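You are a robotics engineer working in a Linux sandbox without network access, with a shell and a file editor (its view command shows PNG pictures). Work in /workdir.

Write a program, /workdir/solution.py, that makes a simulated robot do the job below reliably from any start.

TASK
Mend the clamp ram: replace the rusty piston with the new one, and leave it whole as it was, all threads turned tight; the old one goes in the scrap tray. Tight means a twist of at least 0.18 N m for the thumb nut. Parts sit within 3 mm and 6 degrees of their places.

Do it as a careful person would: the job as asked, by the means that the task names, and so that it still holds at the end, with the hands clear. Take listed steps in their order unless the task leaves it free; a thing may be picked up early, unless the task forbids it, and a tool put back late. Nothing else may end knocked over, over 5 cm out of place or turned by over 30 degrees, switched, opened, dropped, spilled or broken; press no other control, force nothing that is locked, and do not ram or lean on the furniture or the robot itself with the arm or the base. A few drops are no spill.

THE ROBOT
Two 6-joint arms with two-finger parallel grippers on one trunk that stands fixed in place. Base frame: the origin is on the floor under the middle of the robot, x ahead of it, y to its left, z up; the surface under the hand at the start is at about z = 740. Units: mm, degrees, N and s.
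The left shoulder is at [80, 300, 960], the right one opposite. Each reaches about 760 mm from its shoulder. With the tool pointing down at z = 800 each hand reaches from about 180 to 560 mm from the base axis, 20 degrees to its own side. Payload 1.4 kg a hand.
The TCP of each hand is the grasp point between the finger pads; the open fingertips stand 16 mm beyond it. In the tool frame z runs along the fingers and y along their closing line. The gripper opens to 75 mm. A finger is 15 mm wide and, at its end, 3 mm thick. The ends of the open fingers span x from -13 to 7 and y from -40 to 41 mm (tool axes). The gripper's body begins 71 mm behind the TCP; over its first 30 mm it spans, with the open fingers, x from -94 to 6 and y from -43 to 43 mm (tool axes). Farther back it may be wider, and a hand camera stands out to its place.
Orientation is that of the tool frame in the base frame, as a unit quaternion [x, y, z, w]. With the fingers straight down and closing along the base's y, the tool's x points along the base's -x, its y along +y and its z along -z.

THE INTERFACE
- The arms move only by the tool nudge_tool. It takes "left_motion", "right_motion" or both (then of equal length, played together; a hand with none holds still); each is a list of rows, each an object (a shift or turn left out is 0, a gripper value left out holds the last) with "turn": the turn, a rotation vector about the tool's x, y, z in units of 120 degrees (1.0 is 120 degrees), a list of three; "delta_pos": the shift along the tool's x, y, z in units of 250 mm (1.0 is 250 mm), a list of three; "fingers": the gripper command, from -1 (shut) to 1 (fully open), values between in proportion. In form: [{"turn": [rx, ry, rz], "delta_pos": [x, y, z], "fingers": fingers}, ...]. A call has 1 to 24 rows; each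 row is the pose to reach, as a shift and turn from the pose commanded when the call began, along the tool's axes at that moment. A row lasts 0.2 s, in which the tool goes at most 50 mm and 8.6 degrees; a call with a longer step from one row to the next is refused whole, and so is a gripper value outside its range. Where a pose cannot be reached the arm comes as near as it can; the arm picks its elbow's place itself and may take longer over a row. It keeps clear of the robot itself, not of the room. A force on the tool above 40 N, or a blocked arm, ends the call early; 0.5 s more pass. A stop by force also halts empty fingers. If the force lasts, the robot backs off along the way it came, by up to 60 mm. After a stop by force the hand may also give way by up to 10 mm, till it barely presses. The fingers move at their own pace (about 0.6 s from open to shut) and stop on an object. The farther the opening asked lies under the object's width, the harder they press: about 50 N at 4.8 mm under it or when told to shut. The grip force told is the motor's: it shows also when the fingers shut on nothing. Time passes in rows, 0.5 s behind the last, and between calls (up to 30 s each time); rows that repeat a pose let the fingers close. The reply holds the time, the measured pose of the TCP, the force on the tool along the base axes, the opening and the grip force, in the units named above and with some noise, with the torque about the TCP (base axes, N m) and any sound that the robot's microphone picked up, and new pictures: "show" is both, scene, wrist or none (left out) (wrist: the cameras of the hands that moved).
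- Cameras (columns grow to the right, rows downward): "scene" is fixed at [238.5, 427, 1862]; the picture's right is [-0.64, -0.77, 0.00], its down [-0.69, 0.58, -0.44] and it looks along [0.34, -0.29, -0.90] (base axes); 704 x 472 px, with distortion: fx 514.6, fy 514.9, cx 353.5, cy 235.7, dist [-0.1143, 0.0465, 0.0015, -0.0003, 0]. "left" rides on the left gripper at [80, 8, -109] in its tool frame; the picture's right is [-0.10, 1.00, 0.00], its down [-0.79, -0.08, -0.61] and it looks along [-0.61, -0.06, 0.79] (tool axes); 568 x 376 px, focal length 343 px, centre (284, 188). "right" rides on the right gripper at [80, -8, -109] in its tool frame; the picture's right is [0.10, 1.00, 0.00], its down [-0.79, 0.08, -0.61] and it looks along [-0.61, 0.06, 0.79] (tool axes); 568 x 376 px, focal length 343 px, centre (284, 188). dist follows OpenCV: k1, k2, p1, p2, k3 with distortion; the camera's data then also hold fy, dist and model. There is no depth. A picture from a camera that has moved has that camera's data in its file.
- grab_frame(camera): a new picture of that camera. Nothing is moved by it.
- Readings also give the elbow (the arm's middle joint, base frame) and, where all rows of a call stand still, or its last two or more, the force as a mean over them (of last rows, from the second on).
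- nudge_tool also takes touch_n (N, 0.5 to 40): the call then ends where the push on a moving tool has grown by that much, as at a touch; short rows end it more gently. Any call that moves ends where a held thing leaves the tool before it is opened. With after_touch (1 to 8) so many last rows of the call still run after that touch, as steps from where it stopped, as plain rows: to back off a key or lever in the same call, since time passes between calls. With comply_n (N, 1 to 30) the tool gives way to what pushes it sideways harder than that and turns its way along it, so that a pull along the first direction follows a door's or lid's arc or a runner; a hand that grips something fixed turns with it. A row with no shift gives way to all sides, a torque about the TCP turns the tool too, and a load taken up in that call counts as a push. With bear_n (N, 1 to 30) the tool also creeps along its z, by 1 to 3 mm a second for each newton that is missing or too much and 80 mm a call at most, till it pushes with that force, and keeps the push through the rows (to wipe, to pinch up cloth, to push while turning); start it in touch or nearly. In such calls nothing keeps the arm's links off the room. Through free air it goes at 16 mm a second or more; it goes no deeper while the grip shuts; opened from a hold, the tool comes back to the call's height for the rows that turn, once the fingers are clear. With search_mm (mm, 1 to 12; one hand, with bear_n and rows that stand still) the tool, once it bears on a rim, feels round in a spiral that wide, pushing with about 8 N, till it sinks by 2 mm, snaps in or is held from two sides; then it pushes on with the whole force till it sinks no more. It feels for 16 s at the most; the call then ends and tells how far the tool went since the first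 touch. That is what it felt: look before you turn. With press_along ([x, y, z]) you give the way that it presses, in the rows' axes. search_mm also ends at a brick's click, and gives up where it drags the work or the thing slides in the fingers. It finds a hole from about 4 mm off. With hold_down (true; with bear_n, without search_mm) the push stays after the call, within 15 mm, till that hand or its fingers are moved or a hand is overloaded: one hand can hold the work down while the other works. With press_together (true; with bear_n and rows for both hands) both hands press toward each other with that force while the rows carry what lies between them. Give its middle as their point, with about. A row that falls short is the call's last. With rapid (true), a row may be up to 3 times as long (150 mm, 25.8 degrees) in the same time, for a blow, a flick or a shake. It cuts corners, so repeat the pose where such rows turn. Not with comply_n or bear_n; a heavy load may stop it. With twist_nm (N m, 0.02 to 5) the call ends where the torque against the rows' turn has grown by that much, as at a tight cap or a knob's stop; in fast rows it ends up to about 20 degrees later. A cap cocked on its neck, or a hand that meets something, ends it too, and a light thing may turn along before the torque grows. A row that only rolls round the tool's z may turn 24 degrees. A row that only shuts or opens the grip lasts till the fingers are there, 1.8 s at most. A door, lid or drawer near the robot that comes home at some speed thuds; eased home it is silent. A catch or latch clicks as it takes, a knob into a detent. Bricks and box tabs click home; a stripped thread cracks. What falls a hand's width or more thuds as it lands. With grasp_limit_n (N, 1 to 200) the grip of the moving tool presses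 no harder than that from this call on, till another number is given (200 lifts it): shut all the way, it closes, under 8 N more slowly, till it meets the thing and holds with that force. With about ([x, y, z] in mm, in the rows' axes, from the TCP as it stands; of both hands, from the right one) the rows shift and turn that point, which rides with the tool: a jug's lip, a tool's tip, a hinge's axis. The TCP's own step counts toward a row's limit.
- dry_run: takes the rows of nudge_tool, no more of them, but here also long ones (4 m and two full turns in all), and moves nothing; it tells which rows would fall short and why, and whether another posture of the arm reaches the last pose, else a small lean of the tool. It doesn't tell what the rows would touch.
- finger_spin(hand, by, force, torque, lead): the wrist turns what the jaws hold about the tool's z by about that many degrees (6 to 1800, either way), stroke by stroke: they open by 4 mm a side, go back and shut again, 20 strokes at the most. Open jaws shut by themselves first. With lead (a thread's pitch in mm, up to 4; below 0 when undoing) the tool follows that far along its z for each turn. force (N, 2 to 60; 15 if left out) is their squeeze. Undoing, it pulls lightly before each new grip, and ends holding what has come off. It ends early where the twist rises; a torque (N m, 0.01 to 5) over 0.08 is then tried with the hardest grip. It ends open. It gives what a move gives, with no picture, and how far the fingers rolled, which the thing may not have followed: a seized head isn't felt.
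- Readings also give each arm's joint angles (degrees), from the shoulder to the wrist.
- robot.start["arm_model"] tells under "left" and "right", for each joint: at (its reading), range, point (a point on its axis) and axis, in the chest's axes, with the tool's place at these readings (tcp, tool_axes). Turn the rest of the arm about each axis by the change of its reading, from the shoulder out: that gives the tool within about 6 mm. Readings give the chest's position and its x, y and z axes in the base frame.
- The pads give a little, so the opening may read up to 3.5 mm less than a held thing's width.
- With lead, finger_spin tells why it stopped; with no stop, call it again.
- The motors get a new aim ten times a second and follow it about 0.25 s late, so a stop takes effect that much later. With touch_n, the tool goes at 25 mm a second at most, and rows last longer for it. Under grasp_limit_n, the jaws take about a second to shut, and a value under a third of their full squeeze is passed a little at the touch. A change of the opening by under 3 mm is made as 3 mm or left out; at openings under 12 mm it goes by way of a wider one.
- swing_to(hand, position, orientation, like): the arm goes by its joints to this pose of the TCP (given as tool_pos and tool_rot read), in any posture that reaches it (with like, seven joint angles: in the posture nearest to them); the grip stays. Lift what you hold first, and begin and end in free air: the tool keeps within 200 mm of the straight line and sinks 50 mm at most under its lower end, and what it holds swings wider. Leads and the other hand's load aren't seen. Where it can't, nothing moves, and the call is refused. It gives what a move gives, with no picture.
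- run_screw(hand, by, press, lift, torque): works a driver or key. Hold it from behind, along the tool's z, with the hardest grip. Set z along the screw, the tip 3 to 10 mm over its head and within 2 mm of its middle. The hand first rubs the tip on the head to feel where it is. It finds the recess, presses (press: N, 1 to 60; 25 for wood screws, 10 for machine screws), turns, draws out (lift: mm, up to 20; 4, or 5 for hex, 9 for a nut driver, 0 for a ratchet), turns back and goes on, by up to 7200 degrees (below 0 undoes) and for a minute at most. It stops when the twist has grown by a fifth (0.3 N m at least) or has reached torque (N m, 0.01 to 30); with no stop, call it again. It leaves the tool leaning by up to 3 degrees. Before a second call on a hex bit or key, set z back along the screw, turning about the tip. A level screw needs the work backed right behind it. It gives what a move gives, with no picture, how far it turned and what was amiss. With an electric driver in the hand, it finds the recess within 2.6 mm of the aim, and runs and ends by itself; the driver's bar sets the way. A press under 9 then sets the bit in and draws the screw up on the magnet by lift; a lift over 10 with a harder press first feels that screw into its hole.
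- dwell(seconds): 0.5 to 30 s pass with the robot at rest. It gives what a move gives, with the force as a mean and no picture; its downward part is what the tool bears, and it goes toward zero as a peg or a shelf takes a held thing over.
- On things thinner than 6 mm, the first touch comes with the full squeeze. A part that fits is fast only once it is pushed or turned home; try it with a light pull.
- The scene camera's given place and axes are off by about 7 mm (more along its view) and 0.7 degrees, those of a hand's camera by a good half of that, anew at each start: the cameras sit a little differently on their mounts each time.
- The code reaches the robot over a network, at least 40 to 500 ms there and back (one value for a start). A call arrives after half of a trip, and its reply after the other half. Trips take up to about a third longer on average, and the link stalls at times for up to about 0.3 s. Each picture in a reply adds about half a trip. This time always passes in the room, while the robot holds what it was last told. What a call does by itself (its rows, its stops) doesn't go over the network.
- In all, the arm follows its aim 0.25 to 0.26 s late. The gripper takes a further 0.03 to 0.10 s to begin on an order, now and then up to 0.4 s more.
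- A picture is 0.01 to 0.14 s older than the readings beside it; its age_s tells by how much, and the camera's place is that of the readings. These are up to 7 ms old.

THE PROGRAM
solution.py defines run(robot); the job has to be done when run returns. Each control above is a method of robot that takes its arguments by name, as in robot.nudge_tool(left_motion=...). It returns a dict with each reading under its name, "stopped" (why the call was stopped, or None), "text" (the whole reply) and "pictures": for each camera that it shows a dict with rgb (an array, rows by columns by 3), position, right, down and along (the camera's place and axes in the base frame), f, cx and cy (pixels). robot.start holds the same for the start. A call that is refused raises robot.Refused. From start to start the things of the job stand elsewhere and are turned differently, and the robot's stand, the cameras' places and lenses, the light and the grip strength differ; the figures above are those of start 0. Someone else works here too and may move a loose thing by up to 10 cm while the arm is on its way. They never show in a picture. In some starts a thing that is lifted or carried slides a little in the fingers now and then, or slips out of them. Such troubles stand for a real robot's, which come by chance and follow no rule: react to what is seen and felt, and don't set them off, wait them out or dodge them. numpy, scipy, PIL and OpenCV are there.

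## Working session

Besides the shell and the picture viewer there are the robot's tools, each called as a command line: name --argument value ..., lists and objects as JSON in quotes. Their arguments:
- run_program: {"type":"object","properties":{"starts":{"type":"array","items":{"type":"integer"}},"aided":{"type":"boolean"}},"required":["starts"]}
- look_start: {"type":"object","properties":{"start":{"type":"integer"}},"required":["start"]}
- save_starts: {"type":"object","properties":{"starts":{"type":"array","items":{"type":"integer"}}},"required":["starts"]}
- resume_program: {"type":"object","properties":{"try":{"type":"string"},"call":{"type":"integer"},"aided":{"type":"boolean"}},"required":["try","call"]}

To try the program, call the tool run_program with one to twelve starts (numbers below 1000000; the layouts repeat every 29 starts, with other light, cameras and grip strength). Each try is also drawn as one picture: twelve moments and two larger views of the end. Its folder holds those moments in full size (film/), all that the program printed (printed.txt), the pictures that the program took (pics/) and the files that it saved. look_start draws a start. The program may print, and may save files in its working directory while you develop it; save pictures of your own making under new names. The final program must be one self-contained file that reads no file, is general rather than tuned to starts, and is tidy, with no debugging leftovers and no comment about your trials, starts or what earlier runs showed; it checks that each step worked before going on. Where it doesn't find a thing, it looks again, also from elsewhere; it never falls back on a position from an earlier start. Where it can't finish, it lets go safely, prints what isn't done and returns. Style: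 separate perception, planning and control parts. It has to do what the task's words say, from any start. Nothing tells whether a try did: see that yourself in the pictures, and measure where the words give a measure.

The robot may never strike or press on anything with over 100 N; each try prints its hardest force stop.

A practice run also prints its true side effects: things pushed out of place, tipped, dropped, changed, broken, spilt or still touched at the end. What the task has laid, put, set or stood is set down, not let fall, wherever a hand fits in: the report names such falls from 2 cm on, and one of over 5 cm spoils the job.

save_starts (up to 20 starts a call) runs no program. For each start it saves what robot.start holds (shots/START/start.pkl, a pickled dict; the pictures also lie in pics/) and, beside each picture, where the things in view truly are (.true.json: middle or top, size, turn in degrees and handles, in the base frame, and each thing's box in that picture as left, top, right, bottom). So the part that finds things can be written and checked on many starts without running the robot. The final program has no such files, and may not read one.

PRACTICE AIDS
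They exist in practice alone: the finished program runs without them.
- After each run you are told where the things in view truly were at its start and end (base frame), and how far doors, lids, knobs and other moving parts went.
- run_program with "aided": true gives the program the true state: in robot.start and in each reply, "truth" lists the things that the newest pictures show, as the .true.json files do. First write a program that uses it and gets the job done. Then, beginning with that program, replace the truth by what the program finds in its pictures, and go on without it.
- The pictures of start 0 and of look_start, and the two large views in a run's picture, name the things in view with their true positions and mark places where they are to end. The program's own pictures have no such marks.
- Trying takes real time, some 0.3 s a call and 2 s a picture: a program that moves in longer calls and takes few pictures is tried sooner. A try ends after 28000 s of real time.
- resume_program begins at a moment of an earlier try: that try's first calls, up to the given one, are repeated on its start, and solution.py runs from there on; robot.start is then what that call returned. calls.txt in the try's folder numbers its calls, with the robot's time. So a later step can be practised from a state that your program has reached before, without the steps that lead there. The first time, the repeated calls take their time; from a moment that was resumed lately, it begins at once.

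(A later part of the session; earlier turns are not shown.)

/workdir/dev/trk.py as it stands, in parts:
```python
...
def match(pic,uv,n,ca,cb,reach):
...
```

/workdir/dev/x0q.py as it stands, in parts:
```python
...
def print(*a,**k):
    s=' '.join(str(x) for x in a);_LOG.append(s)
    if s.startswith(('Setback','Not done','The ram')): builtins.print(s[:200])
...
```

run_program --starts '[135,136,137,138,139,141,143,144,157,161,145,150]'

```text
start 135: the program ran to its end; ended at 1132 s after 568 calls; force stops 0; side effects: none; picture: runs/038_start135/film.png
truly, at the start (base frame, mm): new piston middle [422.0, 184.0, 816.0], turned 159.0 degrees; ram head middle [435.0, 60.0, 852.0], turned -90.0 degrees; rubber pad middle [435.0, 60.0, 908.0], turned -90.0 degrees; thumb nut middle [435.0, 105.0, 871.0], turned -90.0 degrees; thumb nut middle [435.0, 15.0, 871.0], turned -90.0 degrees; ram scrap top [485.0, -240.0, 756.0], turned -90.0 degrees; scrap tray middle [485.0, -240.0, 767.0], turned -90.0 degrees; ram barrel middle [435.0, 60.0, 815.0], turned -90.0 degrees; ram kit board middle [505.0, 60.0, 752.0], turned -90.0 degrees; ram leaflet middle [814.0, 406.0, 873.0], turned -89.0 degrees
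truly, at the end (base frame, mm): new piston middle [436.0, 60.0, 846.0], turned 134.0 degrees; ram head middle [435.0, 60.0, 852.0], turned -90.0 degrees; rubber pad middle [436.0, 60.0, 908.0], turned 165.0 degrees; thumb nut middle [435.0, 105.0, 872.0], turned 78.0 degrees; thumb nut middle [436.0, 15.0, 871.0], turned -107.0 degrees; rusty piston middle [490.0, -239.0, 820.0], turned -134.0 degrees; ram scrap top [485.0, -240.0, 756.0], turned -90.0 degrees; scrap tray middle [485.0, -240.0, 767.0], turned -90.0 degrees; ram barrel middle [436.0, 60.0, 815.0], turned -90.0 degrees; ram kit board middle [505.0, 60.0, 752.0], turned -90.0 degrees
Setback: the left thumb nut is not where it was
The ram is mended.

start 136: the program ran to its end; ended at 1252 s after 541 calls; force stops 0; side effects: none; picture: runs/038_start136/film.png
truly, at the start (base frame, mm): new piston middle [461.0, 298.0, 816.0], turned 162.0 degrees; ram head middle [435.0, 60.0, 852.0], turned -90.0 degrees; rubber pad middle [435.0, 60.0, 908.0], turned -90.0 degrees; thumb nut middle [435.0, 105.0, 871.0], turned -90.0 degrees; thumb nut middle [435.0, 15.0, 871.0], turned -90.0 degrees; ram scrap top [485.0, -240.0, 756.0], turned -90.0 degrees; scrap tray middle [485.0, -240.0, 767.0], turned -90.0 degrees; ram barrel middle [435.0, 60.0, 815.0], turned -90.0 degrees; ram kit board middle [505.0, 60.0, 752.0], turned -90.0 degrees; ram leaflet middle [795.0, 373.0, 873.0], turned -93.0 degrees
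truly, at the end (base frame, mm): new piston middle [436.0, 60.0, 846.0], turned 131.0 degrees; ram head middle [435.0, 60.0, 853.0], turned -90.0 degrees; rubber pad middle [436.0, 60.0, 908.0], turned -15.0 degrees; thumb nut middle [436.0, 105.0, 872.0], turned 99.0 degrees; thumb nut middle [435.0, 15.0, 871.0], turned -1.0 degrees; rusty piston middle [490.0, -239.0, 820.0], turned -119.0 degrees; ram scrap top [485.0, -240.0, 756.0], turned -90.0 degrees; scrap tray middle [485.0, -240.0, 767.0], turned -90.0 degrees; ram barrel middle [435.0, 60.0, 815.0], turned -90.0 degrees; ram kit board middle [505.0, 60.0, 752.0], turned -90.0 degrees
Setback: the fingers met something
Setback: the right thumb nut is not where it was
Setback: the right thumb nut is not where it was
The ram is mended.

start 137: the program ran to its end; ended at 1085 s after 605 calls; force stops 0; side effects: none; picture: runs/038_start137/film.png
truly, at the start (base frame, mm): new piston middle [502.0, 281.0, 816.0], turned 43.0 degrees; ram head middle [435.0, 160.0, 852.0], turned -90.0 degrees; rubber pad middle [435.0, 160.0, 908.0], turned -90.0 degrees; thumb nut middle [435.0, 205.0, 871.0], turned -90.0 degrees; thumb nut middle [435.0, 115.0, 871.0], turned -90.0 degrees; rusty piston middle [435.0, 160.0, 846.0], turned -90.0 degrees; ram scrap top [485.0, -140.0, 756.0], turned -90.0 degrees; ram barrel middle [435.0, 160.0, 815.0], turned -90.0 degrees; scrap tray middle [485.0, -140.0, 767.0], turned -90.0 degrees; ram kit board middle [505.0, 160.0, 752.0], turned -90.0 degrees; ram leaflet middle [788.0, 526.0, 873.0], turned -85.0 degrees
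truly, at the end (base frame, mm): new piston middle [436.0, 159.0, 846.0], turned 26.0 degrees; ram head middle [435.0, 160.0, 852.0], turned -90.0 degrees; rubber pad middle [436.0, 159.0, 908.0], turned 60.0 degrees; thumb nut middle [435.0, 205.0, 872.0], turned 175.0 degrees; thumb nut middle [435.0, 115.0, 871.0], turned -61.0 degrees; rusty piston middle [490.0, -146.0, 820.0], turned -116.0 degrees; ram scrap top [485.0, -140.0, 756.0], turned -90.0 degrees; ram barrel middle [435.0, 160.0, 815.0], turned -90.0 degrees; scrap tray middle [485.0, -140.0, 767.0], turned -90.0 degrees; ram kit board middle [505.0, 160.0, 752.0], turned -90.0 degrees
Setback: the right thumb nut slipped out of the fingers
The ram is mended.

start 138: the program ran to its end; ended at 1138 s after 558 calls; force stops 0; side effects: none; picture: runs/038_start138/film.png
truly, at the start (base frame, mm): new piston middle [543.0, 254.0, 816.0], turned 86.0 degrees; ram head middle [435.0, 110.0, 852.0], turned -90.0 degrees; rubber pad middle [435.0, 110.0, 908.0], turned -90.0 degrees; thumb nut middle [435.0, 155.0, 871.0], turned -90.0 degrees; thumb nut middle [435.0, 65.0, 871.0], turned -90.0 degrees; ram scrap top [485.0, -190.0, 756.0], turned -90.0 degrees; scrap tray middle [485.0, -190.0, 767.0], turned -90.0 degrees; ram barrel middle [435.0, 110.0, 815.0], turned -90.0 degrees; ram kit board middle [505.0, 110.0, 752.0], turned -90.0 degrees; ram leaflet middle [788.0, 408.0, 873.0], turned -87.0 degrees
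truly, at the end (base frame, mm): new piston middle [435.0, 110.0, 846.0], turned 53.0 degrees; ram head middle [435.0, 110.0, 853.0], turned -91.0 degrees; rubber pad middle [436.0, 110.0, 908.0], turned 135.0 degrees; thumb nut middle [435.0, 155.0, 872.0], turned 148.0 degrees; thumb nut middle [435.0, 65.0, 871.0], turned -29.0 degrees; rusty piston middle [493.0, -187.0, 820.0], turned -121.0 degrees; ram scrap top [485.0, -190.0, 756.0], turned -90.0 degrees; scrap tray middle [485.0, -190.0, 767.0], turned -90.0 degrees; ram barrel middle [435.0, 110.0, 815.0], turned -90.0 degrees; ram kit board middle [505.0, 110.0, 752.0], turned -90.0 degrees
Setback: the left hand met something
Setback: the ram head is not where it was
Setback: the left hand met something
Setback: the ram head is not where it was
Setback: the left hand met something
The ram is mended.

start 139: the program ran to its end; ended at 956 s after 526 calls; force stops 0; side effects: none; picture: runs/038_start139/film.png
truly, at the start (base frame, mm): new piston middle [541.0, 208.0, 816.0], turned -7.0 degrees; ram head middle [435.0, 110.0, 852.0], turned -90.0 degrees; rubber pad middle [435.0, 110.0, 908.0], turned -90.0 degrees; thumb nut middle [435.0, 155.0, 871.0], turned -90.0 degrees; thumb nut middle [435.0, 65.0, 871.0], turned -90.0 degrees; ram scrap top [485.0, -190.0, 756.0], turned -90.0 degrees; scrap tray middle [485.0, -190.0, 767.0], turned -90.0 degrees; ram barrel middle [435.0, 110.0, 815.0], turned -90.0 degrees; ram kit board middle [505.0, 110.0, 752.0], turned -90.0 degrees; ram leaflet middle [789.0, 472.0, 873.0], turned -89.0 degrees
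truly, at the end (base frame, mm): new piston middle [435.0, 110.0, 846.0], turned -24.0 degrees; ram head middle [435.0, 110.0, 853.0], turned -91.0 degrees; rubber pad middle [436.0, 110.0, 908.0], turned -165.0 degrees; thumb nut middle [435.0, 155.0, 872.0], turned -142.0 degrees; thumb nut middle [435.0, 65.0, 871.0], turned -34.0 degrees; rusty piston middle [491.0, -185.0, 820.0], turned -120.0 degrees; ram scrap top [485.0, -190.0, 756.0], turned -90.0 degrees; scrap tray middle [485.0, -190.0, 767.0], turned -90.0 degrees; ram barrel middle [435.0, 110.0, 815.0], turned -90.0 degrees; ram kit board middle [505.0, 110.0, 752.0], turned -90.0 degrees
Setback: the ram head slipped out of the fingers
The ram is mended.

start 141: the program ran to its end; ended at 948 s after 532 calls; force stops 0; side effects: none; picture: runs/038_start141/film.png
truly, at the start (base frame, mm): new piston middle [463.0, 324.0, 816.0], turned -70.0 degrees; ram head middle [435.0, 160.0, 852.0], turned -90.0 degrees; rubber pad middle [435.0, 160.0, 908.0], turned -90.0 degrees; thumb nut middle [435.0, 205.0, 871.0], turned -90.0 degrees; thumb nut middle [435.0, 115.0, 871.0], turned -90.0 degrees; rusty piston middle [435.0, 160.0, 846.0], turned -90.0 degrees; ram scrap top [485.0, -140.0, 756.0], turned -90.0 degrees; ram barrel middle [435.0, 160.0, 815.0], turned -90.0 degrees; scrap tray middle [485.0, -140.0, 767.0], turned -90.0 degrees; ram kit board middle [505.0, 160.0, 752.0], turned -90.0 degrees; ram leaflet middle [792.0, 376.0, 873.0], turned -98.0 degrees
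truly, at the end (base frame, mm): new piston middle [435.0, 160.0, 846.0], turned -85.0 degrees; ram head middle [435.0, 160.0, 852.0], turned -90.0 degrees; rubber pad middle [435.0, 160.0, 908.0], turned -91.0 degrees; thumb nut middle [435.0, 205.0, 872.0], turned 91.0 degrees; thumb nut middle [435.0, 115.0, 871.0], turned -35.0 degrees; rusty piston middle [487.0, -147.0, 820.0], turned -119.0 degrees; ram scrap top [485.0, -140.0, 756.0], turned -90.0 degrees; ram barrel middle [435.0, 160.0, 815.0], turned -90.0 degrees; ram kit board middle [505.0, 160.0, 752.0], turned -90.0 degrees; scrap tray middle [485.0, -140.0, 767.0], turned -90.0 degrees
Setback: the left hand met something
Setback: the fingers met something
The ram is mended.

start 143: the program ran to its end; ended at 1061 s after 531 calls; force stops 0; side effects: none; picture: runs/038_start143/film.png
truly, at the start (base frame, mm): new piston middle [362.0, 275.0, 816.0], turned 140.0 degrees; ram head middle [385.0, 110.0, 852.0], turned -90.0 degrees; rubber pad middle [385.0, 110.0, 908.0], turned -90.0 degrees; thumb nut middle [385.0, 155.0, 871.0], turned -90.0 degrees; thumb nut middle [385.0, 65.0, 871.0], turned -90.0 degrees; ram scrap top [435.0, -190.0, 756.0], turned -90.0 degrees; scrap tray middle [435.0, -190.0, 767.0], turned -90.0 degrees; ram barrel middle [385.0, 110.0, 815.0], turned -90.0 degrees; ram kit board middle [455.0, 110.0, 752.0], turned -90.0 degrees; ram leaflet middle [733.0, 399.0, 873.0], turned -87.0 degrees
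truly, at the end (base frame, mm): new piston middle [386.0, 110.0, 846.0], turned 109.0 degrees; ram head middle [386.0, 110.0, 853.0], turned -91.0 degrees; rubber pad middle [386.0, 110.0, 908.0], turned -30.0 degrees; thumb nut middle [385.0, 155.0, 872.0], turned -90.0 degrees; thumb nut middle [385.0, 65.0, 871.0], turned -91.0 degrees; rusty piston middle [440.0, -187.0, 820.0], turned -120.0 degrees; ram scrap top [439.0, -189.0, 756.0], turned -90.0 degrees; scrap tray middle [439.0, -189.0, 767.0], turned -90.0 degrees; ram barrel middle [385.0, 110.0, 815.0], turned -90.0 degrees; ram kit board middle [455.0, 110.0, 752.0], turned -90.0 degrees
Setback: the ram head is not where it was
The ram is mended.

start 144: the program ran to its end; ended at 1019 s after 541 calls; force stops 0; side effects: none; picture: runs/038_start144/film.png
truly, at the start (base frame, mm): new piston middle [513.0, 375.0, 816.0], turned -143.0 degrees; ram head middle [385.0, 110.0, 852.0], turned -90.0 degrees; rubber pad middle [385.0, 110.0, 908.0], turned -90.0 degrees; thumb nut middle [385.0, 155.0, 871.0], turned -90.0 degrees; thumb nut middle [385.0, 65.0, 871.0], turned -90.0 degrees; ram scrap top [435.0, -190.0, 756.0], turned -90.0 degrees; scrap tray middle [435.0, -190.0, 767.0], turned -90.0 degrees; ram barrel middle [385.0, 110.0, 815.0], turned -90.0 degrees; ram kit board middle [455.0, 110.0, 752.0], turned -90.0 degrees; ram leaflet middle [745.0, 387.0, 873.0], turned -89.0 degrees
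truly, at the end (base frame, mm): new piston middle [386.0, 110.0, 846.0], turned 170.0 degrees; ram head middle [386.0, 110.0, 853.0], turned -90.0 degrees; rubber pad middle [386.0, 110.0, 908.0], turned -90.0 degrees; thumb nut middle [386.0, 155.0, 872.0], turned 163.0 degrees; thumb nut middle [385.0, 65.0, 871.0], turned -131.0 degrees; rusty piston middle [441.0, -188.0, 820.0], turned -135.0 degrees; ram scrap top [435.0, -190.0, 756.0], turned -90.0 degrees; scrap tray middle [435.0, -190.0, 767.0], turned -90.0 degrees; ram barrel middle [385.0, 110.0, 815.0], turned -90.0 degrees; ram kit board middle [455.0, 110.0, 752.0], turned -90.0 degrees
Setback: the right thumb nut is not where it was
The ram is mended.

start 157: the program ran to its end; ended at 977 s after 528 calls; force stops 0; side effects: none; picture: runs/038_start157/film.png
truly, at the start (base frame, mm): new piston middle [537.0, 231.0, 816.0], turned 134.0 degrees; ram head middle [385.0, 110.0, 852.0], turned -90.0 degrees; rubber pad middle [385.0, 110.0, 908.0], turned -90.0 degrees; thumb nut middle [385.0, 155.0, 871.0], turned -90.0 degrees; thumb nut middle [385.0, 65.0, 871.0], turned -90.0 degrees; ram scrap top [435.0, -190.0, 756.0], turned -90.0 degrees; scrap tray middle [435.0, -190.0, 767.0], turned -90.0 degrees; ram barrel middle [385.0, 110.0, 815.0], turned -90.0 degrees; ram kit board middle [455.0, 110.0, 752.0], turned -90.0 degrees; ram leaflet middle [746.0, 418.0, 873.0], turned -93.0 degrees
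truly, at the end (base frame, mm): new piston middle [385.0, 109.0, 846.0], turned 103.0 degrees; ram head middle [385.0, 109.0, 852.0], turned -90.0 degrees; rubber pad middle [385.0, 109.0, 908.0], turned -94.0 degrees; thumb nut middle [385.0, 155.0, 871.0], turned -163.0 degrees; thumb nut middle [385.0, 65.0, 871.0], turned -48.0 degrees; rusty piston middle [435.0, -190.0, 820.0], turned -120.0 degrees; ram scrap top [437.0, -190.0, 756.0], turned -90.0 degrees; scrap tray middle [437.0, -190.0, 767.0], turned -90.0 degrees; ram barrel middle [385.0, 110.0, 815.0], turned -90.0 degrees; ram kit board middle [455.0, 110.0, 752.0], turned -90.0 degrees
Setback: the ram head has slid in the fingers
The ram is mended.

start 161: the program ran to its end; ended at 451 s after 220 calls; force stops 3, the hardest at 40 N; side effects: none; picture: runs/038_start161/film.png
truly, at the start (base frame, mm): new piston middle [466.0, 274.0, 816.0], turned -130.0 degrees; ram head middle [485.0, 110.0, 852.0], turned -90.0 degrees; rubber pad middle [485.0, 110.0, 908.0], turned -90.0 degrees; thumb nut middle [485.0, 155.0, 871.0], turned -90.0 degrees; thumb nut middle [485.0, 65.0, 871.0], turned -90.0 degrees; rusty piston middle [485.0, 110.0, 846.0], turned -90.0 degrees; ram scrap top [535.0, -190.0, 756.0], turned -90.0 degrees; scrap tray middle [535.0, -190.0, 767.0], turned -90.0 degrees; ram barrel middle [485.0, 110.0, 815.0], turned -90.0 degrees; ram kit board middle [555.0, 110.0, 752.0], turned -90.0 degrees
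truly, at the end (base frame, mm): new piston middle [466.0, 274.0, 816.0], turned -130.0 degrees; ram head middle [486.0, 109.0, 852.0], turned -90.0 degrees; rubber pad middle [474.0, 356.0, 764.0], turned -59.0 degrees; thumb nut middle [550.0, 244.0, 760.0], turned 64.0 degrees; thumb nut middle [486.0, 64.0, 877.0], turned -135.0 degrees; rusty piston middle [486.0, 109.0, 846.0], turned -94.0 degrees; ram scrap top [536.0, -190.0, 756.0], turned -90.0 degrees; scrap tray middle [536.0, -190.0, 767.0], turned -90.0 degrees; ram barrel middle [486.0, 109.0, 815.0], turned -89.0 degrees
Setback: the right thumb nut does not come off
Setback: the left arm was stopped (stopped in row 14 (left hand): the force on the tool passed its limit at 40 N (the readings are from after the stop); the commanded pose is now the measured one)
Setback: the fingers missed the right thumb nut
Setback: the fingers missed the right thumb nut
Setback: the fingers missed the right thumb nut
Setback: the left arm was stopped (stopped in row 14 (left hand): the force on the tool passed its limit at 40 N (the readings are from after the stop); the commanded pose is now the measured one)
Setback: the left arm was stopped (stopped in row 14 (left hand): the force on the tool passed its limit at 40 N (the readings are from after the stop); the commanded pose is now the measured one)
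Not done: take off the right thumb nut; take off the ram head; put the rusty piston in the scrap tray; fit the new piston; fit the ram head; screw on the left thumb nut; screw on the right thumb nut;

start 145: the program ran to its end; ended at 1077 s after 590 calls; force stops 0; side effects: none; picture: runs/038_start145/film.png
truly, at the start (base frame, mm): new piston middle [613.0, 127.0, 816.0], turned 170.0 degrees; ram head middle [485.0, 110.0, 852.0], turned -90.0 degrees; rubber pad middle [485.0, 110.0, 908.0], turned -90.0 degrees; thumb nut middle [485.0, 155.0, 871.0], turned -90.0 degrees; thumb nut middle [485.0, 65.0, 871.0], turned -90.0 degrees; rusty piston middle [485.0, 110.0, 846.0], turned -90.0 degrees; ram scrap top [535.0, -190.0, 756.0], turned -90.0 degrees; scrap tray middle [535.0, -190.0, 767.0], turned -90.0 degrees; ram barrel middle [485.0, 110.0, 815.0], turned -90.0 degrees; ram kit board middle [555.0, 110.0, 752.0], turned -90.0 degrees
truly, at the end (base frame, mm): new piston middle [485.0, 110.0, 846.0], turned 177.0 degrees; ram head middle [485.0, 110.0, 853.0], turned -91.0 degrees; rubber pad middle [485.0, 109.0, 908.0], turned -77.0 degrees; thumb nut middle [485.0, 155.0, 872.0], turned -128.0 degrees; thumb nut middle [485.0, 65.0, 871.0], turned -10.0 degrees; rusty piston middle [541.0, -189.0, 820.0], turned -120.0 degrees; ram scrap top [535.0, -190.0, 756.0], turned -90.0 degrees; scrap tray middle [535.0, -190.0, 767.0], turned -90.0 degrees; ram barrel middle [485.0, 110.0, 815.0], turned -90.0 degrees; ram kit board middle [555.0, 110.0, 752.0], turned -90.0 degrees
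Setback: the right thumb nut slipped out of the fingers
Setback: the right thumb nut is not where it was
The ram is mended.

start 150: the program ran to its end; ended at 1026 s after 518 calls; force stops 0; side effects: none; picture: runs/038_start150/film.png
truly, at the start (base frame, mm): new piston middle [456.0, 311.0, 816.0], turned -132.0 degrees; ram head middle [335.0, 110.0, 852.0], turned -90.0 degrees; rubber pad middle [335.0, 110.0, 908.0], turned -90.0 degrees; thumb nut middle [335.0, 155.0, 871.0], turned -90.0 degrees; thumb nut middle [335.0, 65.0, 871.0], turned -90.0 degrees; rusty piston middle [335.0, 110.0, 846.0], turned -90.0 degrees; ram scrap top [385.0, -190.0, 756.0], turned -90.0 degrees; scrap tray middle [385.0, -190.0, 767.0], turned -90.0 degrees; ram barrel middle [335.0, 110.0, 815.0], turned -90.0 degrees; ram kit board middle [405.0, 110.0, 752.0], turned -90.0 degrees; ram leaflet middle [707.0, 456.0, 873.0], turned -90.0 degrees; tenoned rail middle [490.0, 345.0, 469.0], turned -90.0 degrees; tenoned rail middle [490.0, 435.0, 469.0], turned -90.0 degrees
truly, at the end (base frame, mm): new piston middle [335.0, 110.0, 846.0], turned -165.0 degrees; ram head middle [335.0, 110.0, 852.0], turned -90.0 degrees; rubber pad middle [335.0, 110.0, 908.0], turned -56.0 degrees; thumb nut middle [335.0, 155.0, 872.0], turned -128.0 degrees; thumb nut middle [335.0, 65.0, 871.0], turned 91.0 degrees; rusty piston middle [389.0, -189.0, 820.0], turned -135.0 degrees; ram scrap top [385.0, -190.0, 756.0], turned -90.0 degrees; scrap tray middle [385.0, -190.0, 767.0], turned -90.0 degrees; ram barrel middle [335.0, 110.0, 815.0], turned -90.0 degrees; ram kit board middle [405.0, 110.0, 752.0], turned -90.0 degrees; ram leaflet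 middle [707.0, 456.0, 873.0], turned -90.0 degrees
Setback: the left arm was stopped (left hand out of reach, approached as far as the arm can)
Setback: the right thumb nut has slid in the fingers
The ram is mended.
```

```bash
cd /workdir/runs/038_start161; n=$(grep -an "DONE take off the left" log.txt | cut -d: -f1); tail -n +$n log.txt | grep -av "sag \[" | awk '/fit right thumb/{if(s[$1]++)next}1' | cut -c1-170 | head -150
```

```text
DONE take off the left thumb nut 225.8 58.7
CHECKPOINT 10 call 100
[101] 231.0 l nudge 16  39.4 p [ -1.6 -44.5 169.1] F [ 3.8 -1.4  2.3] Tz -0.05 w 39.1 0.1  
[102]   fit ram 0.82 143 [0.3  0.13 0.41 0.24 0.19 0.28]
   sight left [ 4.53 -1.2  12.67 -1.36 -2.76 -0.02]
[103] 234.6 l nudge 7   p [-34.4   8.9 175.8] F [-6.3  1.4 -1.3] Tz 0.01 w 39.1 0.1  
[104]   fit ram 0.74 435 [0.25 0.18 0.2  0.07 0.08 0.09]
   sight left [-11.51   4.15  -7.09   1.01   1.39   0.24]
[105] 238.4 l nudge 9   p [ -3.4 -43.2 166.4] F [ 4.4 -1.1  2.5] Tz -0.08 w 39.1 0.1  
      settle [-0.76 -0.79  0.01 -0.18 -0.03  0.06]
[106] 240.4 l nudge 7   p [ -2.1 -42.6 133. ] F [ 5.4 -1.1  4.5] Tz 0.01 w 39.1 0.1  
[107]   fit ram 0.72 244 [0.13 0.07 0.13 0.06 0.1  0.11]
   sight left [ 1.2   1.01 -3.71  0.58  0.57  0.18]
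      settle [-2.44 -1.28  1.95 -0.03  0.56  0.06]
[108] 241.6 l nudge 1   p [ -1.8 -42.4 130.9] F [1.6 0.6 0.2] Tz -0.04 w 39.2 0.4  
      settle [-1.82 -0.47  1.47 -0.02  0.56  0.04]
[109] 242.4 l nudge 1   p [ -2.1 -43.  130.6] F [ 5.9 -1.7  1. ] Tz 0.01 w 39.2 0.5  
      settle [-1.63 -0.28  1.46  0.04  0.5   0.08]
[110] 243.2 l nudge 1   p [ -2.4 -42.8 130.6] F [ 4.2 -0.4 -0.3] Tz 0.0 w 39.1 0.0  
      settle [-1.31 -0.01  1.29  0.03  0.49  0.07]
[111] 245.3 l nudge 8 {'rapid': True} 36.4 p [  1.1 -41.3 132.9] F [-1.3  0.3 -0.3] Tz 0.04 w 36.2 0.0  
[112] 248.7 l nudge 14 {'rapid': True} 0 p [ -5.4 -51.1 132.7] F [-9.3  3.3  0. ] Tz 0.01 w 23.8 54.0  
[113] 251.9 l nudge 13 {'rapid': True} 36.4 p [  2.1 -40.1 131.9] F [-4.4  0.3 -0.2] Tz 0.09 w 36.6 0.1  
[114] 255.3 l nudge 14 {'rapid': True} 0 p [ -5.5 -52.  132.8] F [-12.9   5.3   0.2] Tz 0.01 w 24.1 53.7  
[115] 258.4 l nudge 13 {'rapid': True} 36.4 p [ -0.4 -42.6 133.5] F [-10.8   2.8  -1.2] Tz 0.07 w 36.1 0.0  
[116] 261.8 l nudge 14 {'rapid': True} 0 p [ -5.4 -49.5 133.6] F [-23.2   8.6  -0.6] Tz 0.18 w 24.2 53.9  
[117] 265.0 l nudge 13 {'rapid': True} 36.4 p [  2.6 -43.1 132.2] F [-10.1   2.1  -0.5] Tz 0.01 w 36.2 0.1  
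[118] 268.6 l nudge 14 {'rapid': True} 0 p [ -5.  -50.4 132.6] F [-32.9  12.8  -0.5] Tz 0.15 w 23.9 53.9  
[119] 271.8 l nudge 13 {'rapid': True} 36.4 p [  3.2 -43.6 132.9] F [-11.9   3.4  -1.4] Tz 0.08 w 35.9 0.0  
[120] 275.2 l nudge 14 {'rapid': True} 0 p [ -5.1 -52.8 134.2] F [-23.7   8.8  -0.5] Tz 0.15 w 23.8 53.8  
[121] 278.3 l nudge 13 {'rapid': True} 36.4 p [  3.2 -43.8 132.9] F [-8.6  2.2 -3.8] Tz 0.08 w 36.7 0.0  
[122] 281.7 l nudge 14 {'rapid': True} 0 p [ -5.  -52.5 135.3] F [-17.5   5.2   0.2] Tz 0.13 w 23.8 53.8  
[123] 284.9 l nudge 13 {'rapid': True} 36.4 p [  6.4 -44.3 134.5] F [-8.8  1.9 -2.9] Tz 0.04 w 36.7 0.0  
[124] 288.3 l nudge 14 {'rapid': True} 0 p [ -5.4 -54.7 135.3] F [-10.1   2.7  -0.1] Tz 0.14 w 23.8 54.3  
[125] 291.5 l nudge 13 {'rapid': True} 36.4 p [  6.6 -41.6 135.5] F [ 2.4 -1.7 -0.4] Tz 0.08 w 36.7 0.0  
[126] 294.9 l nudge 14 {'rapid': True} 0 p [ -5.4 -54.6 135.6] F [-16.6   4.4   0.1] Tz 0.16 w 23.9 54.6  
[127] 298.2 l nudge 13 {'rapid': True} 36.4 p [  8.7 -43.8 136.2] F [-3.1 -0.1 -2.2] Tz 0.09 w 37.0 0.1  
[128] 301.6 l nudge 14 {'rapid': True} 0 p [ -6.7 -57.2 136.1] F [-12.8   3.3   0.1] Tz -0.04 w 23.4 54.1  
[129] 305.1 l nudge 13 {'rapid': True} 36.4 p [  8.5 -43.8 138.1] F [-12.4   5.2  -3.6] Tz -0.0 w 36.4 0.1  
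[130] 308.4 l nudge 14 {'rapid': True} 0 p [ -6.1 -58.7 138.7] F [-12.6   3.6  -1. ] Tz 0.15 w 23.4 54.3  
[131] 311.6 l nudge 13 {'rapid': True} 36.4 p [  5.6 -42.2 139.8] F [-11.    3.2  -3.6] Tz 0.03 w 36.4 0.1  
[132] 315.0 l nudge 14 {'rapid': True} 0 p [ -5.9 -58.2 140.1] F [-22.1   6.8  -1. ] Tz 0.18 w 23.4 54.4  
[133] 318.2 l nudge 13 {'rapid': True} 36.4 p [  6.1 -44.9 134.3] F [-7.2  1.3 -3.9] Tz 0.03 w 36.4 0.0  
PICK right thumb nut left -60.0 8.0 tilt 0.0
[134] 322.4 l nudge 17  47.4 p [ -8.7 -41.3 165.6] F [ 2.8 -0.7  0.9] Tz -0.08 w 47.4 0.1  
[135]   fit ram 0.74 175 [0.21 0.25 0.4  0.1  0.14 0.17]
   sight left [-2.72  4.43 -1.7  -0.14  0.17 -0.16]
      settle [ 9.26 -7.46  0.09 -0.75 -2.09  0.5 ]
[136] 323.9 l nudge 2   p [  0.7 -45.2 167.2] F [ 9.5 -4.   2.7] Tz 0.02 w 47.4 0.0  
      settle [-1.78  2.7  -2.18  0.32  0.13  0.16]
[137] 324.7 l nudge 1   p [ -5.3 -41.  162.4] F [-3.7  1.8 -3. ] Tz -0.05 w 47.4 0.0  
      settle [ 3.33 -1.04  2.36 -0.71 -0.97  0.14]
[138] 325.4 l nudge 1   p [ -0.1 -41.7 167.1] F [ 5.  -2.7  0.4] Tz -0.03 w 47.4 0.0  
      settle [ 0.19  0.65 -1.54 -0.13 -0.03  0.14]
[139] 327.2 l nudge 6   p [ -3.2 -41.7 137.9] F [ 3.1 -1.1  0.3] Tz -0.03 w 47.4 0.1  
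[140]   fit ram 0.76 181 [0.12 0.19 0.27 0.09 0.13 0.14]
   sight left [ 0.68 -0.81 -1.06 -0.13  0.6   0.24]
      settle [ 0.62  0.09  0.39 -0.09 -0.27 -0.1 ]
[141] 328.8 l nudge 2  0 p [ -1.9 -42.3 138.3] F [ 5.4 -1.7  0. ] Tz 0.02 w 24.2 54.4  
[142] 330.3 l nudge 5   p [ -2.4 -41.8 138.7] F [-6.   1.7 -1.3] Tz 0.02 w 24.2 54.2  
[143] 333.3 l nudge 12   p [ -1.7 -42.6 139.7] F [ 8.1 -3.4  0.1] Tz -0.01 w 24.2 54.0  
[144] 336.3 l nudge 12   p [ -1.2 -41.3 139.5] F [-0.4 -0.5 -0.3] Tz -0.01 w 24.2 54.5  
   lift lag [  0.47   0.37 -12.77   0.43   0.74  -0.18] drift [ 0.23  0.48  1.37  0.41  0.76 -0.12]
[145] 338.0 l nudge 5   p [ -2.2 -41.9 138. ] F [-3.6  0.6 -0.2] Tz -0.03 w 24.2 54.2  
Setback: the right thumb nut does not come off
[146] 338.8 l restart 0   p [ -2.1 -41.3 137.9] F [ 4.3 -2.   0.3] Tz 0.03 w 24.2 53.7  
[147] 339.9 l nudge 2  38.2 p [ -2.2 -41.7 137.9] F [ 2.4 -0.7  0. ] Tz 0.0 w 38.2 0.1  
[148] 343.0 l nudge 9  39.4 p [ -4.1 -43.1 168.3] F [ 3.2 -2.   0.8] Tz -0.08 w 38.2 0.1  
[149]   fit ram 0.83 195 [0.2  0.1  0.21 0.09 0.17 0.14]
   sight left [ 1.3  -2.63 -0.83 -0.15  0.27 -0.54]
      settle [-0.07  3.74  0.    0.24 -0.15  0.84]
[150] 344.1 l nudge 1   p [ -2.7 -43.6 168.6] F [ 6.5 -3.9  0.8] Tz -0.05 w 38.2 0.0  
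      settle [-0.89  0.73 -0.87  0.2  -0.    0.31]
[151] 345.9 l nudge 6   p [ -3.4 -42.7 137. ] F [ 3.9 -2.1  0.5] Tz -0.01 w 38.2 0.0  
[152]   fit ram 0.72 252 [0.13 0.06 0.12 0.07 0.11 0.11]
   sight left [-0.28 -0.52 -0.54 -0.02 -0.09 -0.25]
      settle [-0.38 -0.84  1.15 -0.02  0.13 -0.15]
[153] 348.5 l nudge 8 {'rapid': True} 36.4 p [  7.4 -43.5 138. ] F [-6.3  1.3 -3.5] Tz 0.05 w 35.2 0.1  
[154] 352.1 l nudge 14 {'rapid': True} 0 p [ -5.7 -59.7 137.8] F [-1.7  1.7  1. ] Tz 0.07 w 23.5 53.8 stopped in row 14 (left hand): the force on the tool passed its limi
[155] 352.8 l restart 0   p [ -8.  -59.4 137.7] F [-13.2   5.5  -5.5] Tz 0.1 w 23.5 54.1  {'stops so far': '1, the hardest at 40 N'}
Setback: the left arm was stopped (stopped in row 14 (left hand): the force on the tool passed its limit at 40 N (the readings are from after the stop); the commanded pos
[156] 353.6 l restart 0   p [ -7.5 -60.  138.1] F [ 1.  -0.7  0.6] Tz 0.06 w 23.5 53.8  {'stops so far': '1, the hardest at 40 N'}
[157] 354.7 l nudge 2  37.5 p [ -7.5 -60.2 138.1] F [ 2.8 -2.1  0.3] Tz -0.04 w 37.4 0.0  {'stops so far': '1, the hardest at 40 N'}
[158] 360.3 l nudge 21  39.4 p [ -7.5 -42.  168. ] F [10.8 -3.3  1.7] Tz 0.01 w 40.6 0.0  {'stops so far': '1, the hardest at 40 N'}
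[159]   fit ram 0.8 227 [0.19 0.1  0.18 0.09 0.16 0.12]
   sight left [ 0.35  0.42 -0.91 -0.15  0.2  -0.39]
      settle [ 3.8  -1.51  0.08 -0.43 -0.99 -0.65]
[160] 361.4 l nudge 1   p [ -5.  -42.4 166.9] F [ 0.  -1.3 -0.2] Tz 0.08 w 40.6 0.1  {'stops so far': '1, the hardest at 40 N'}
      settle [ 1.46 -0.56  0.38 -0.19 -0.48 -0.36]
[161] 363.2 l nudge 6   p [ -3.4 -42.8 136.6] F [ 0.9 -0.7  0.6] Tz 0.03 w 40.6 0.0  {'stops so far': '1, the hardest at 40 N'}
[162]   fit ram 0.77 265 [0.12 0.06 0.11 0.06 0.11 0.1 ]
   sight left [-0.25 -0.02 -0.56  0.13 -0.05 -0.13]
      settle [-0.25 -0.61  0.22 -0.09 -0.02  0.39]
[163] 366.0 l nudge 8 {'rapid': True} 36.4 p [  9.4 -44.2 139.4] F [ 7.2 -3.   0.6] Tz 0.08 w 36.5 0.1  {'stops so far': '1, the hardest at 40 N'}
[164] 368.0 l nudge 14 {'rapid': True} 0 p [ -2.9 -21.1 139.9] F [-1.1  0.9  0.4] Tz 0.0 w 0.0 36.5 stopped in row 6 (left hand): the held thing left the tool; the comman
[165] 368.8 l restart 0   p [ -5.3 -19.1 140.6] F [-4.   2.5 -2.1] Tz 0.02 w 0.0 37.0  {'stops so far': '1, the hardest at 40 N'}
Setback: the fingers missed the right thumb nut
[166] 369.6 l restart 0   p [ -4.8 -18.3 140.7] F [-3.2  0.6 -1.6] Tz 0.03 w 0.0 36.9  {'stops so far': '1, the hardest at 40 N'}
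[167] 370.7 l nudge 2  14.0 p [ -5.7 -18.5 140.8] F [-2.1  1.3 -0.6] Tz 0.01 w 14.0 0.0  {'stops so far': '1, the hardest at 40 N'}
[168] 373.5 l nudge 11   p [-85.    3.2 250.7] F [ 6.2 -2.7  3.4] Tz -0.06 w 14.0 0.1  {'stops so far': '1, the hardest at 40 N'}
[169]   fit ram 0.69 358 [0.52 0.43 0.41 0.1  0.11 0.11]
   sight left [ 1.28 -1.    0.58  0.14  0.09  0.28]
[169]   fit right thumb nut 0.76 40 [0.73 0.59 1.1  0.92 0.92 1.  ]
   LEVEL right thumb nut 5.01
[170] 376.6 l nudge 6  39.4 p [ -4.  -42.5 169.5] F [-5.9  2.3 -1.4] Tz -0.03 w 39.0 0.1  {'stops so far': '1, the hardest at 40 N'}
[171]   fit ram 0.75 195 [0.21 0.12 0.22 0.1  0.17 0.12]
   sight left [ 1.55  0.02 -1.8  -0.12 -0.16 -0.38]
      settle [ 0.32 -1.36  0.   -0.11 -0.    0.43]
[172] 378.8 l nudge 6   p [ -1.8 -43.9 138.9] F [0.2 0.3 1.5] Tz -0.07 w 39.0 0.0  {'stops so far': '1, the hardest at 40 N'}
[173]   fit ram 0.72 231 [0.13 0.07 0.14 0.07 0.12 0.1 ]
   sight left [-0.39  0.61 -1.13  0.26  0.23 -0.12]
      settle [-2.29  0.59 -1.4   0.17  0.49  0.22]
[174] 380.0 l nudge 1   p [ -4.1 -42.4 136.1] F [ 2.7 -0.3  2.2] Tz -0.06 w 39.0 0.0  {'stops so far': '1, the hardest at 40 N'}
      settle [ 0.1  -0.4   0.85 -0.14  0.02 -0.57]
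[175] 382.1 l nudge 8 {'rapid': True} 36.4 p [  8.2 -45.1 137.5] F [-11.    2.7  -3.1] Tz 0.02 w 36.1 0.3  {'stops so far': '1, the hardest at 40 N'}
[176] 385.5 l nudge 14 {'rapid': True} 0 p [ -5.4 -54.8 135.2] F [-27.4   9.9  -6.2] Tz 0.19 w 23.6 53.4  {'stops so far': '1, the hardest at 40 N'}
[177] 388.7 l nudge 13 {'rapid': True} 36.4 p [  5.7 -43.4 135.9] F [-0.9 -0.  -1.4] Tz 0.07 w 36.6 0.0  {'stops so far': '1, the hardest at 40 N'}
[178] 390.6 l nudge 14 {'rapid': True} 0 p [-17.4 -25.7 136.7] F [-0.1  1.7  0.5] Tz -0.09 w 0.0 41.4 stopped in row 8 (left hand): the held thing left the tool; the comm
[179] 391.3 l restart 0   p [-21.6 -21.5 137.1] F [ 2.7 -0.9 -0.4] Tz 0.02 w 0.0 41.6  {'stops so far': '1, the hardest at 40 N'}
Setback: the fingers missed the right thumb nut
[180] 392.1 l restart 0   p [-20.9 -20.2 137. ] F [ 3.5 -1.1  0.2] Tz 0.02 w 0.0 41.5  {'stops so far': '1, the hardest at 40 N'}
[181] 393.3 l nudge 2  14.0 p [-21.3 -20.7 136.9] F [ 3.2 -0.1  0. ] Tz -0.01 w 14.0 0.1  {'stops so far': '1, the hardest at 40 N'}
[182] 395.1 l nudge 6   p [-83.3   2.9 250.3] F [ 5.6 -0.9  0.4] Tz -0.05 w 14.0 0.1  {'stops so far': '1, the hardest at 40 N'}
[183]   fit ram 0.71 373 [0.51 0.41 0.4  0.1  0.11 0.11]
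   sight left [ 1.43 -0.88  1.6   0.11  0.45  0.28]
[183]   fit right thumb nut 0.73 37 [0.73 0.6  1.1  0.93 0.91 1.  ]
   LEVEL right thumb nut 5.52
[184] 398.1 l nudge 6  39.4 p [ -4.4 -42.8 171.3] F [-3.5  2.1  2.1] Tz -0.05 w 39.0 0.0  {'stops so far': '1, the hardest at 40 N'}
[185]   fit ram 0.8 202 [0.22 0.11 0.21 0.09 0.16 0.12]
   sight left [ 0.41  0.87 -1.21 -0.24 -0.87 -0.29]
      settle [ 1.26 -0.99 -0.05  0.27  0.71  0.34]
[186] 400.4 l nudge 7   p [ -2.6 -43.4 137.2] F [ 2.4 -0.5  2. ] Tz -0.03 w 39.0 0.0  {'stops so far': '1, the hardest at 40 N'}
[187]   fit ram 0.7 231 [0.14 0.07 0.14 0.08 0.12 0.11]
   sight left [-0.42 -0.04 -0.95  0.14  0.6  -0.24]
      settle [-0.86  0.39  0.64  0.03 -0.04  0.1 ]
[188] 403.0 l nudge 8 {'rapid': True} 36.4 p [  6.8 -42.9 136. ] F [-10.4   2.   -2. ] Tz 0.02 w 36.0 0.1  {'stops so far': '1, the hardest at 40 N'}
[189] 405.6 l nudge 14 {'rapid': True} 0 p [-27.3 -27.5 136.4] F [ 0.9 -0.1  1.3] Tz 0.0 w 0.0 41.6 stopped in row 9 (left hand): the held thing left the tool; the comman
[190] 406.4 l restart 0   p [-29.4 -26.1 136.3] F [-4.3  1.5 -0.2] Tz 0.02 w 0.0 41.2  {'stops so far': '1, the hardest at 40 N'}
Setback: the fingers missed the right thumb nut
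[191] 407.1 l restart 0   p [-29.6 -25.1 136.3] F [-2.2  1.2 -1.2] Tz -0.02 w 0.0 41.6  {'stops so far': '1, the hardest at 40 N'}
[192] 408.3 l nudge 2  14.0 p [-30.  -25.  138.7] F [-4.9  2.  -1.1] Tz -0.04 w 14.0 0.1  {'stops so far': '1, the hardest at 40 N'}
[193] 410.1 l nudge 6   p [-82.1   3.9 248.5] F [ 4.5 -2.7  2.3] Tz 0.07 w 14.0 0.1  {'stops so far': '1, the hardest at 40 N'}
[194]   fit ram 0.68 373 [0.53 0.43 0.4  0.1  0.12 0.12]
   sight left [-0.23 -1.78  0.3   0.06  0.05  0.49]
[194]   fit right thumb nut 0.74 37 [0.74 0.61 1.09 0.95 0.89 1.  ]
   LEVEL right thumb nut 5.01
[195] 413.3 l nudge 6  39.4 p [ -4.6 -41.1 171.4] F [-6.4  2.2 -1.7] Tz -0.03 w 39.0 0.1  {'stops so far': '1, the hardest at 40 N'}
[196]   fit ram 0.67 170 [0.23 0.11 0.23 0.09 0.17 0.14]
   sight left [ 0.59  0.   -1.05 -0.04 -0.22  0.41]
      settle [ 0.95 -2.18 -0.01  0.03  0.08  0.23]
```

```bash
cd /workdir/dev; python3 ov.py 038_start161 1.4 2 - 102 104 107 149; cat > /tmp/st.py <<'E'
import glob,re,numpy as np
R=[]
for f in sorted(glob.glob('/workdir/runs/03[58]*/log.txt')):
    L=open(f).read().splitlines();ready=False
    for i,l in enumerate(L):
        if l.startswith('DONE find the ram'): ready=True
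        m=re.match(r'\[(\d+)\]   fit ram ([\d.]+) (\d+) \[(.*)\]',l)
        if m and ready:
            sg=np.array(m[4].split(),float)
            if L[i+1].startswith('   sight'):
                d=np.array(L[i+1].split('[')[1].strip(' ]').split(),float);R.append((f.split('/')[-2],int(m[1]),float(m[2]),int(m[3]),np.linalg.norm(d[:3]),np.linalg.norm(d[3:]),np.linalg.norm(sg[:3]),L[i+1][9:14]))
D=np.array([r[2:7] for r in R]);print(len(D),'sightings; pct of shift',np.percentile(D[:,2],[50,90,99,99.9]).round(1))
for r in R:
    if r[4]>6: print(r[0],r[1],r[7],'share',r[2],'n',r[3],'d %.1f mm %.1f deg sig %.2f'%r[4:7])
E
python3 /tmp/st.py
```

```text
2035 sightings; pct of shift [0.9 2.2 4.3 9.1]
035_start119 185 right share 0.59 n 128 d 6.6 mm 1.0 deg sig 7.45
038_start137 454 left  share 0.61 n 96 d 8.0 mm 1.0 deg sig 0.76
038_start139 200 right share 0.66 n 125 d 6.4 mm 0.8 deg sig 9.33
038_start161 94 left  share 0.61 n 130 d 9.0 mm 2.6 deg sig 1.36
038_start161 100 left  share 0.69 n 170 d 9.1 mm 1.0 deg sig 1.24
038_start161 102 left  share 0.82 n 143 d 13.5 mm 3.1 deg sig 0.52
038_start161 104 left  share 0.74 n 435 d 14.1 mm 1.7 deg sig 0.37
```

View /tmp/a.png

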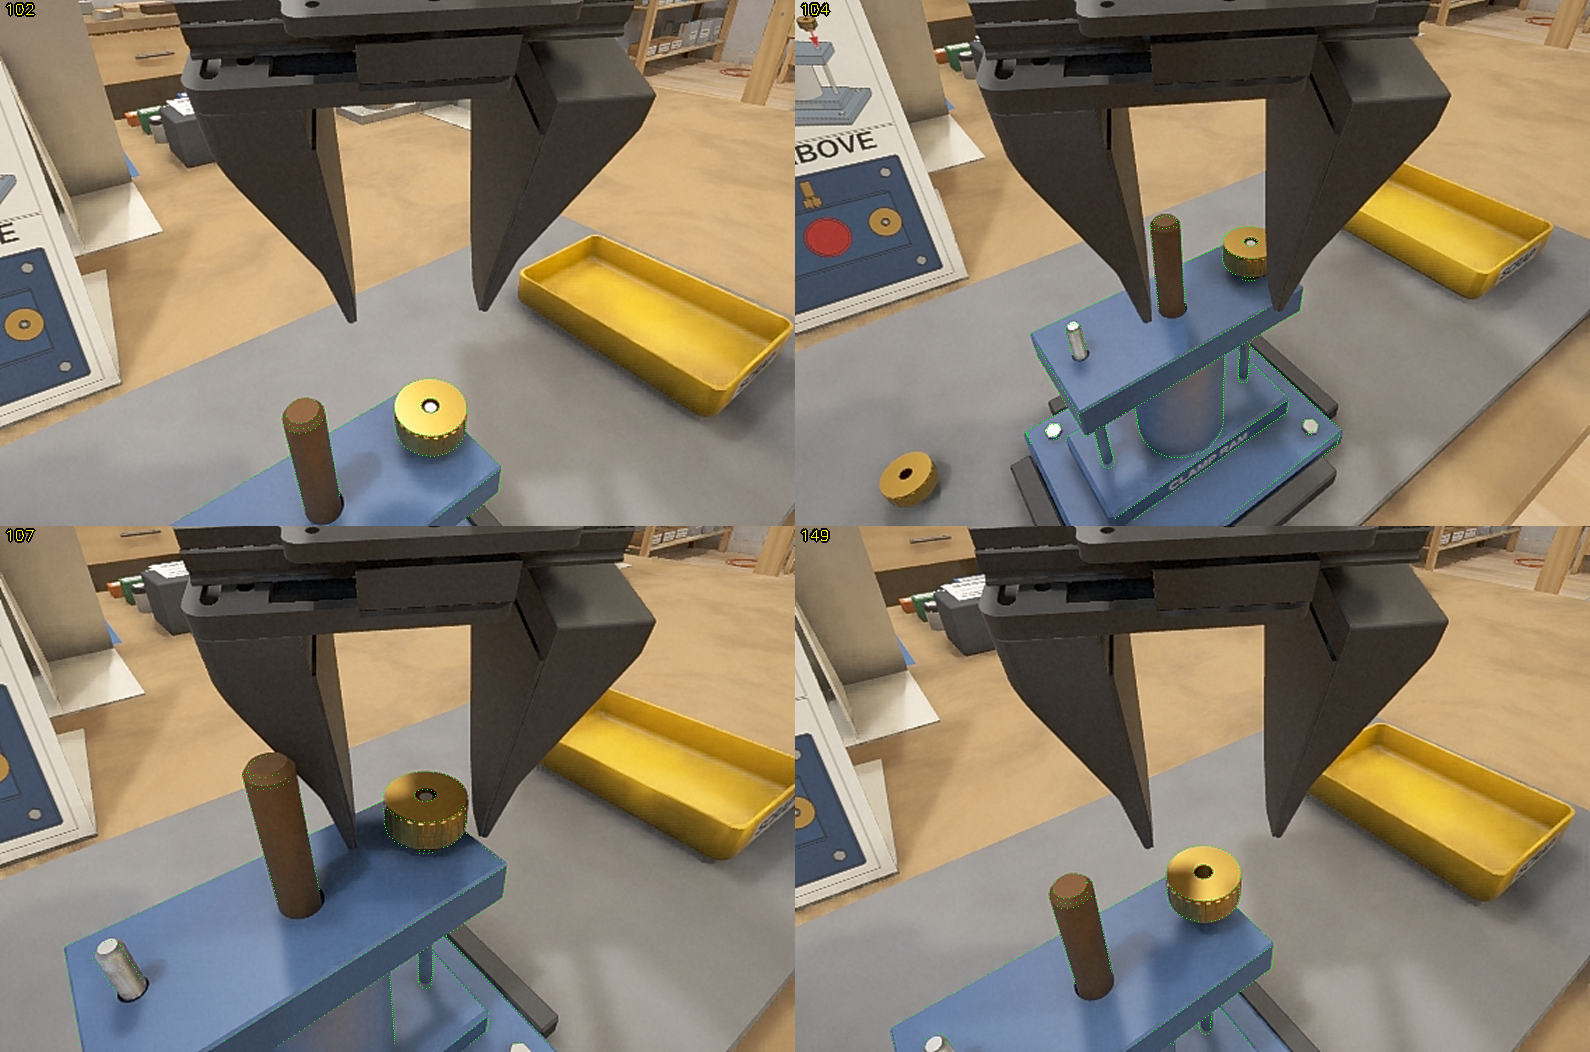

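```bash
cd /workdir/dev; python3 ov.py 038_start161 1.4 2 - 92 94 100 100r; awk '/^\[8[6-9]\]|^\[9[0-9]\]|^\[100\]|sight|PARK|hold/' ../runs/038_start161/log.txt | grep -a -A40 "^\[86\]" | head -42 | cut -c1-140
```

```text
[86] 206.3 l nudge 5   p [ -3.   43.7 137.3] F [ 0.6 -1.  -1.3] Tz -0.0 w 47.8 0.0  
[87]   fit ram 0.69 245 [0.12 0.06 0.16 0.1  0.08 0.1 ]
   sight left [ 0.1  -0.17  0.48  0.11 -0.08  0.05]
[88] 208.0 l nudge 2  0 p [ -2.6  43.9 137.2] F [-1.5  0.3  0.1] Tz 0.02 w 24.1 53.9  
[89] 209.6 l nudge 5   p [ -3.4  43.3 149.7] F [-1.5  0.4 -2.9] Tz 0.01 w 24.1 54.3  
[90] 210.6 l nudge 2   p [ -2.7  43.5 156.7] F [-2.2  0.2 -3.3] Tz 0.03 w 24.1 53.8  
[91]   fit ram 0.74 213 [0.17 0.1  0.24 0.12 0.1  0.13]
   sight left [ 1.91 -0.06 -0.11 -0.12  0.54 -0.64]
[91]   fit left thumb nut 0.85 51 [0.62 0.15 0.87 0.67 0.84 1.02]
   hold change True [ 0.28  0.05  0.28  0.22 -0.17 -0.  ]
PARK [ 70. 130.   0.] 0.0
[92] 216.8 l nudge 24   p [ 63.9 130.5  56.4] F [13.4 -2.8 -0.9] Tz -0.02 w 24.1 54.1  
[93] 217.8 l nudge 2   p [ 68.6 130.8  44.8] F [11.7 -2.3 -1. ] Tz 0.01 w 24.1 53.9  
[94]   fit ram 0.61 130 [0.35 0.64 1.15 0.67 0.23 0.2 ]
   sight left [ 3.97 -3.53  7.32  1.55 -2.07  0.23]
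[94]   fit left thumb nut 0.99 57 [0.45 0.13 0.63 0.65 0.69 1.04]
   hold change True [ 0.05  0.04  0.08 -0.04 -0.06  0.  ]
[95] 219.3 l nudge 2   p [ 67.6 130.5  38.3] F [ 8.2 -1.1 -1.7] Tz 0.03 w 24.1 54.0  
[96] 221.7 l nudge 9   p [ 71.9 132.1  22.7] F [ 7.  -1.5  2.3] Tz 0.04 w 24.1 53.6  
[97] 222.7 l nudge 2   p [ 71.3 132.5  24.1] F [-0.2 -1.2 -0.7] Tz 0.01 w 24.1 53.9  
[98] 223.8 l nudge 2  47.4 p [ 71.3 132.3  23.6] F [ 2.1 -1.1 -0.7] Tz 0.02 w 47.0 0.0  
[99] 225.8 l nudge 7   p [ 72.  134.   68.4] F [ 1.3 -0.6 -1.3] Tz 0.08 w 47.0 0.1  
[100]   fit ram 0.69 170 [0.25 0.67 1.01 0.22 0.2  0.11]
   sight left [-7.39  0.97 -5.2   0.39  0.88  0.14]
[100]   fit left thumb nut 0.95 89 [ 0.19  0.43  0.85  0.63  0.63 10.  ]
   sight left [ 4.53 -1.2  12.67 -1.36 -2.76 -0.02]
   sight left [-11.51   4.15  -7.09   1.01   1.39   0.24]
   sight left [ 1.2   1.01 -3.71  0.58  0.57  0.18]
   sight left [-2.72  4.43 -1.7  -0.14  0.17 -0.16]
   sight left [ 0.68 -0.81 -1.06 -0.13  0.6   0.24]
   sight left [ 1.3  -2.63 -0.83 -0.15  0.27 -0.54]
   sight left [-0.28 -0.52 -0.54 -0.02 -0.09 -0.25]
   sight left [ 0.35  0.42 -0.91 -0.15  0.2  -0.39]
   sight left [-0.25 -0.02 -0.56  0.13 -0.05 -0.13]
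   sight left [ 1.28 -1.    0.58  0.14  0.09  0.28]
   sight left [ 1.55  0.02 -1.8  -0.12 -0.16 -0.38]
   sight left [-0.39  0.61 -1.13  0.26  0.23 -0.12]
   sight left [ 1.43 -0.88  1.6   0.11  0.45  0.28]
   sight left [ 0.41  0.87 -1.21 -0.24 -0.87 -0.29]
   sight left [-0.42 -0.04 -0.95  0.14  0.6  -0.24]
   sight left [-0.23 -1.78  0.3   0.06  0.05  0.49]
```

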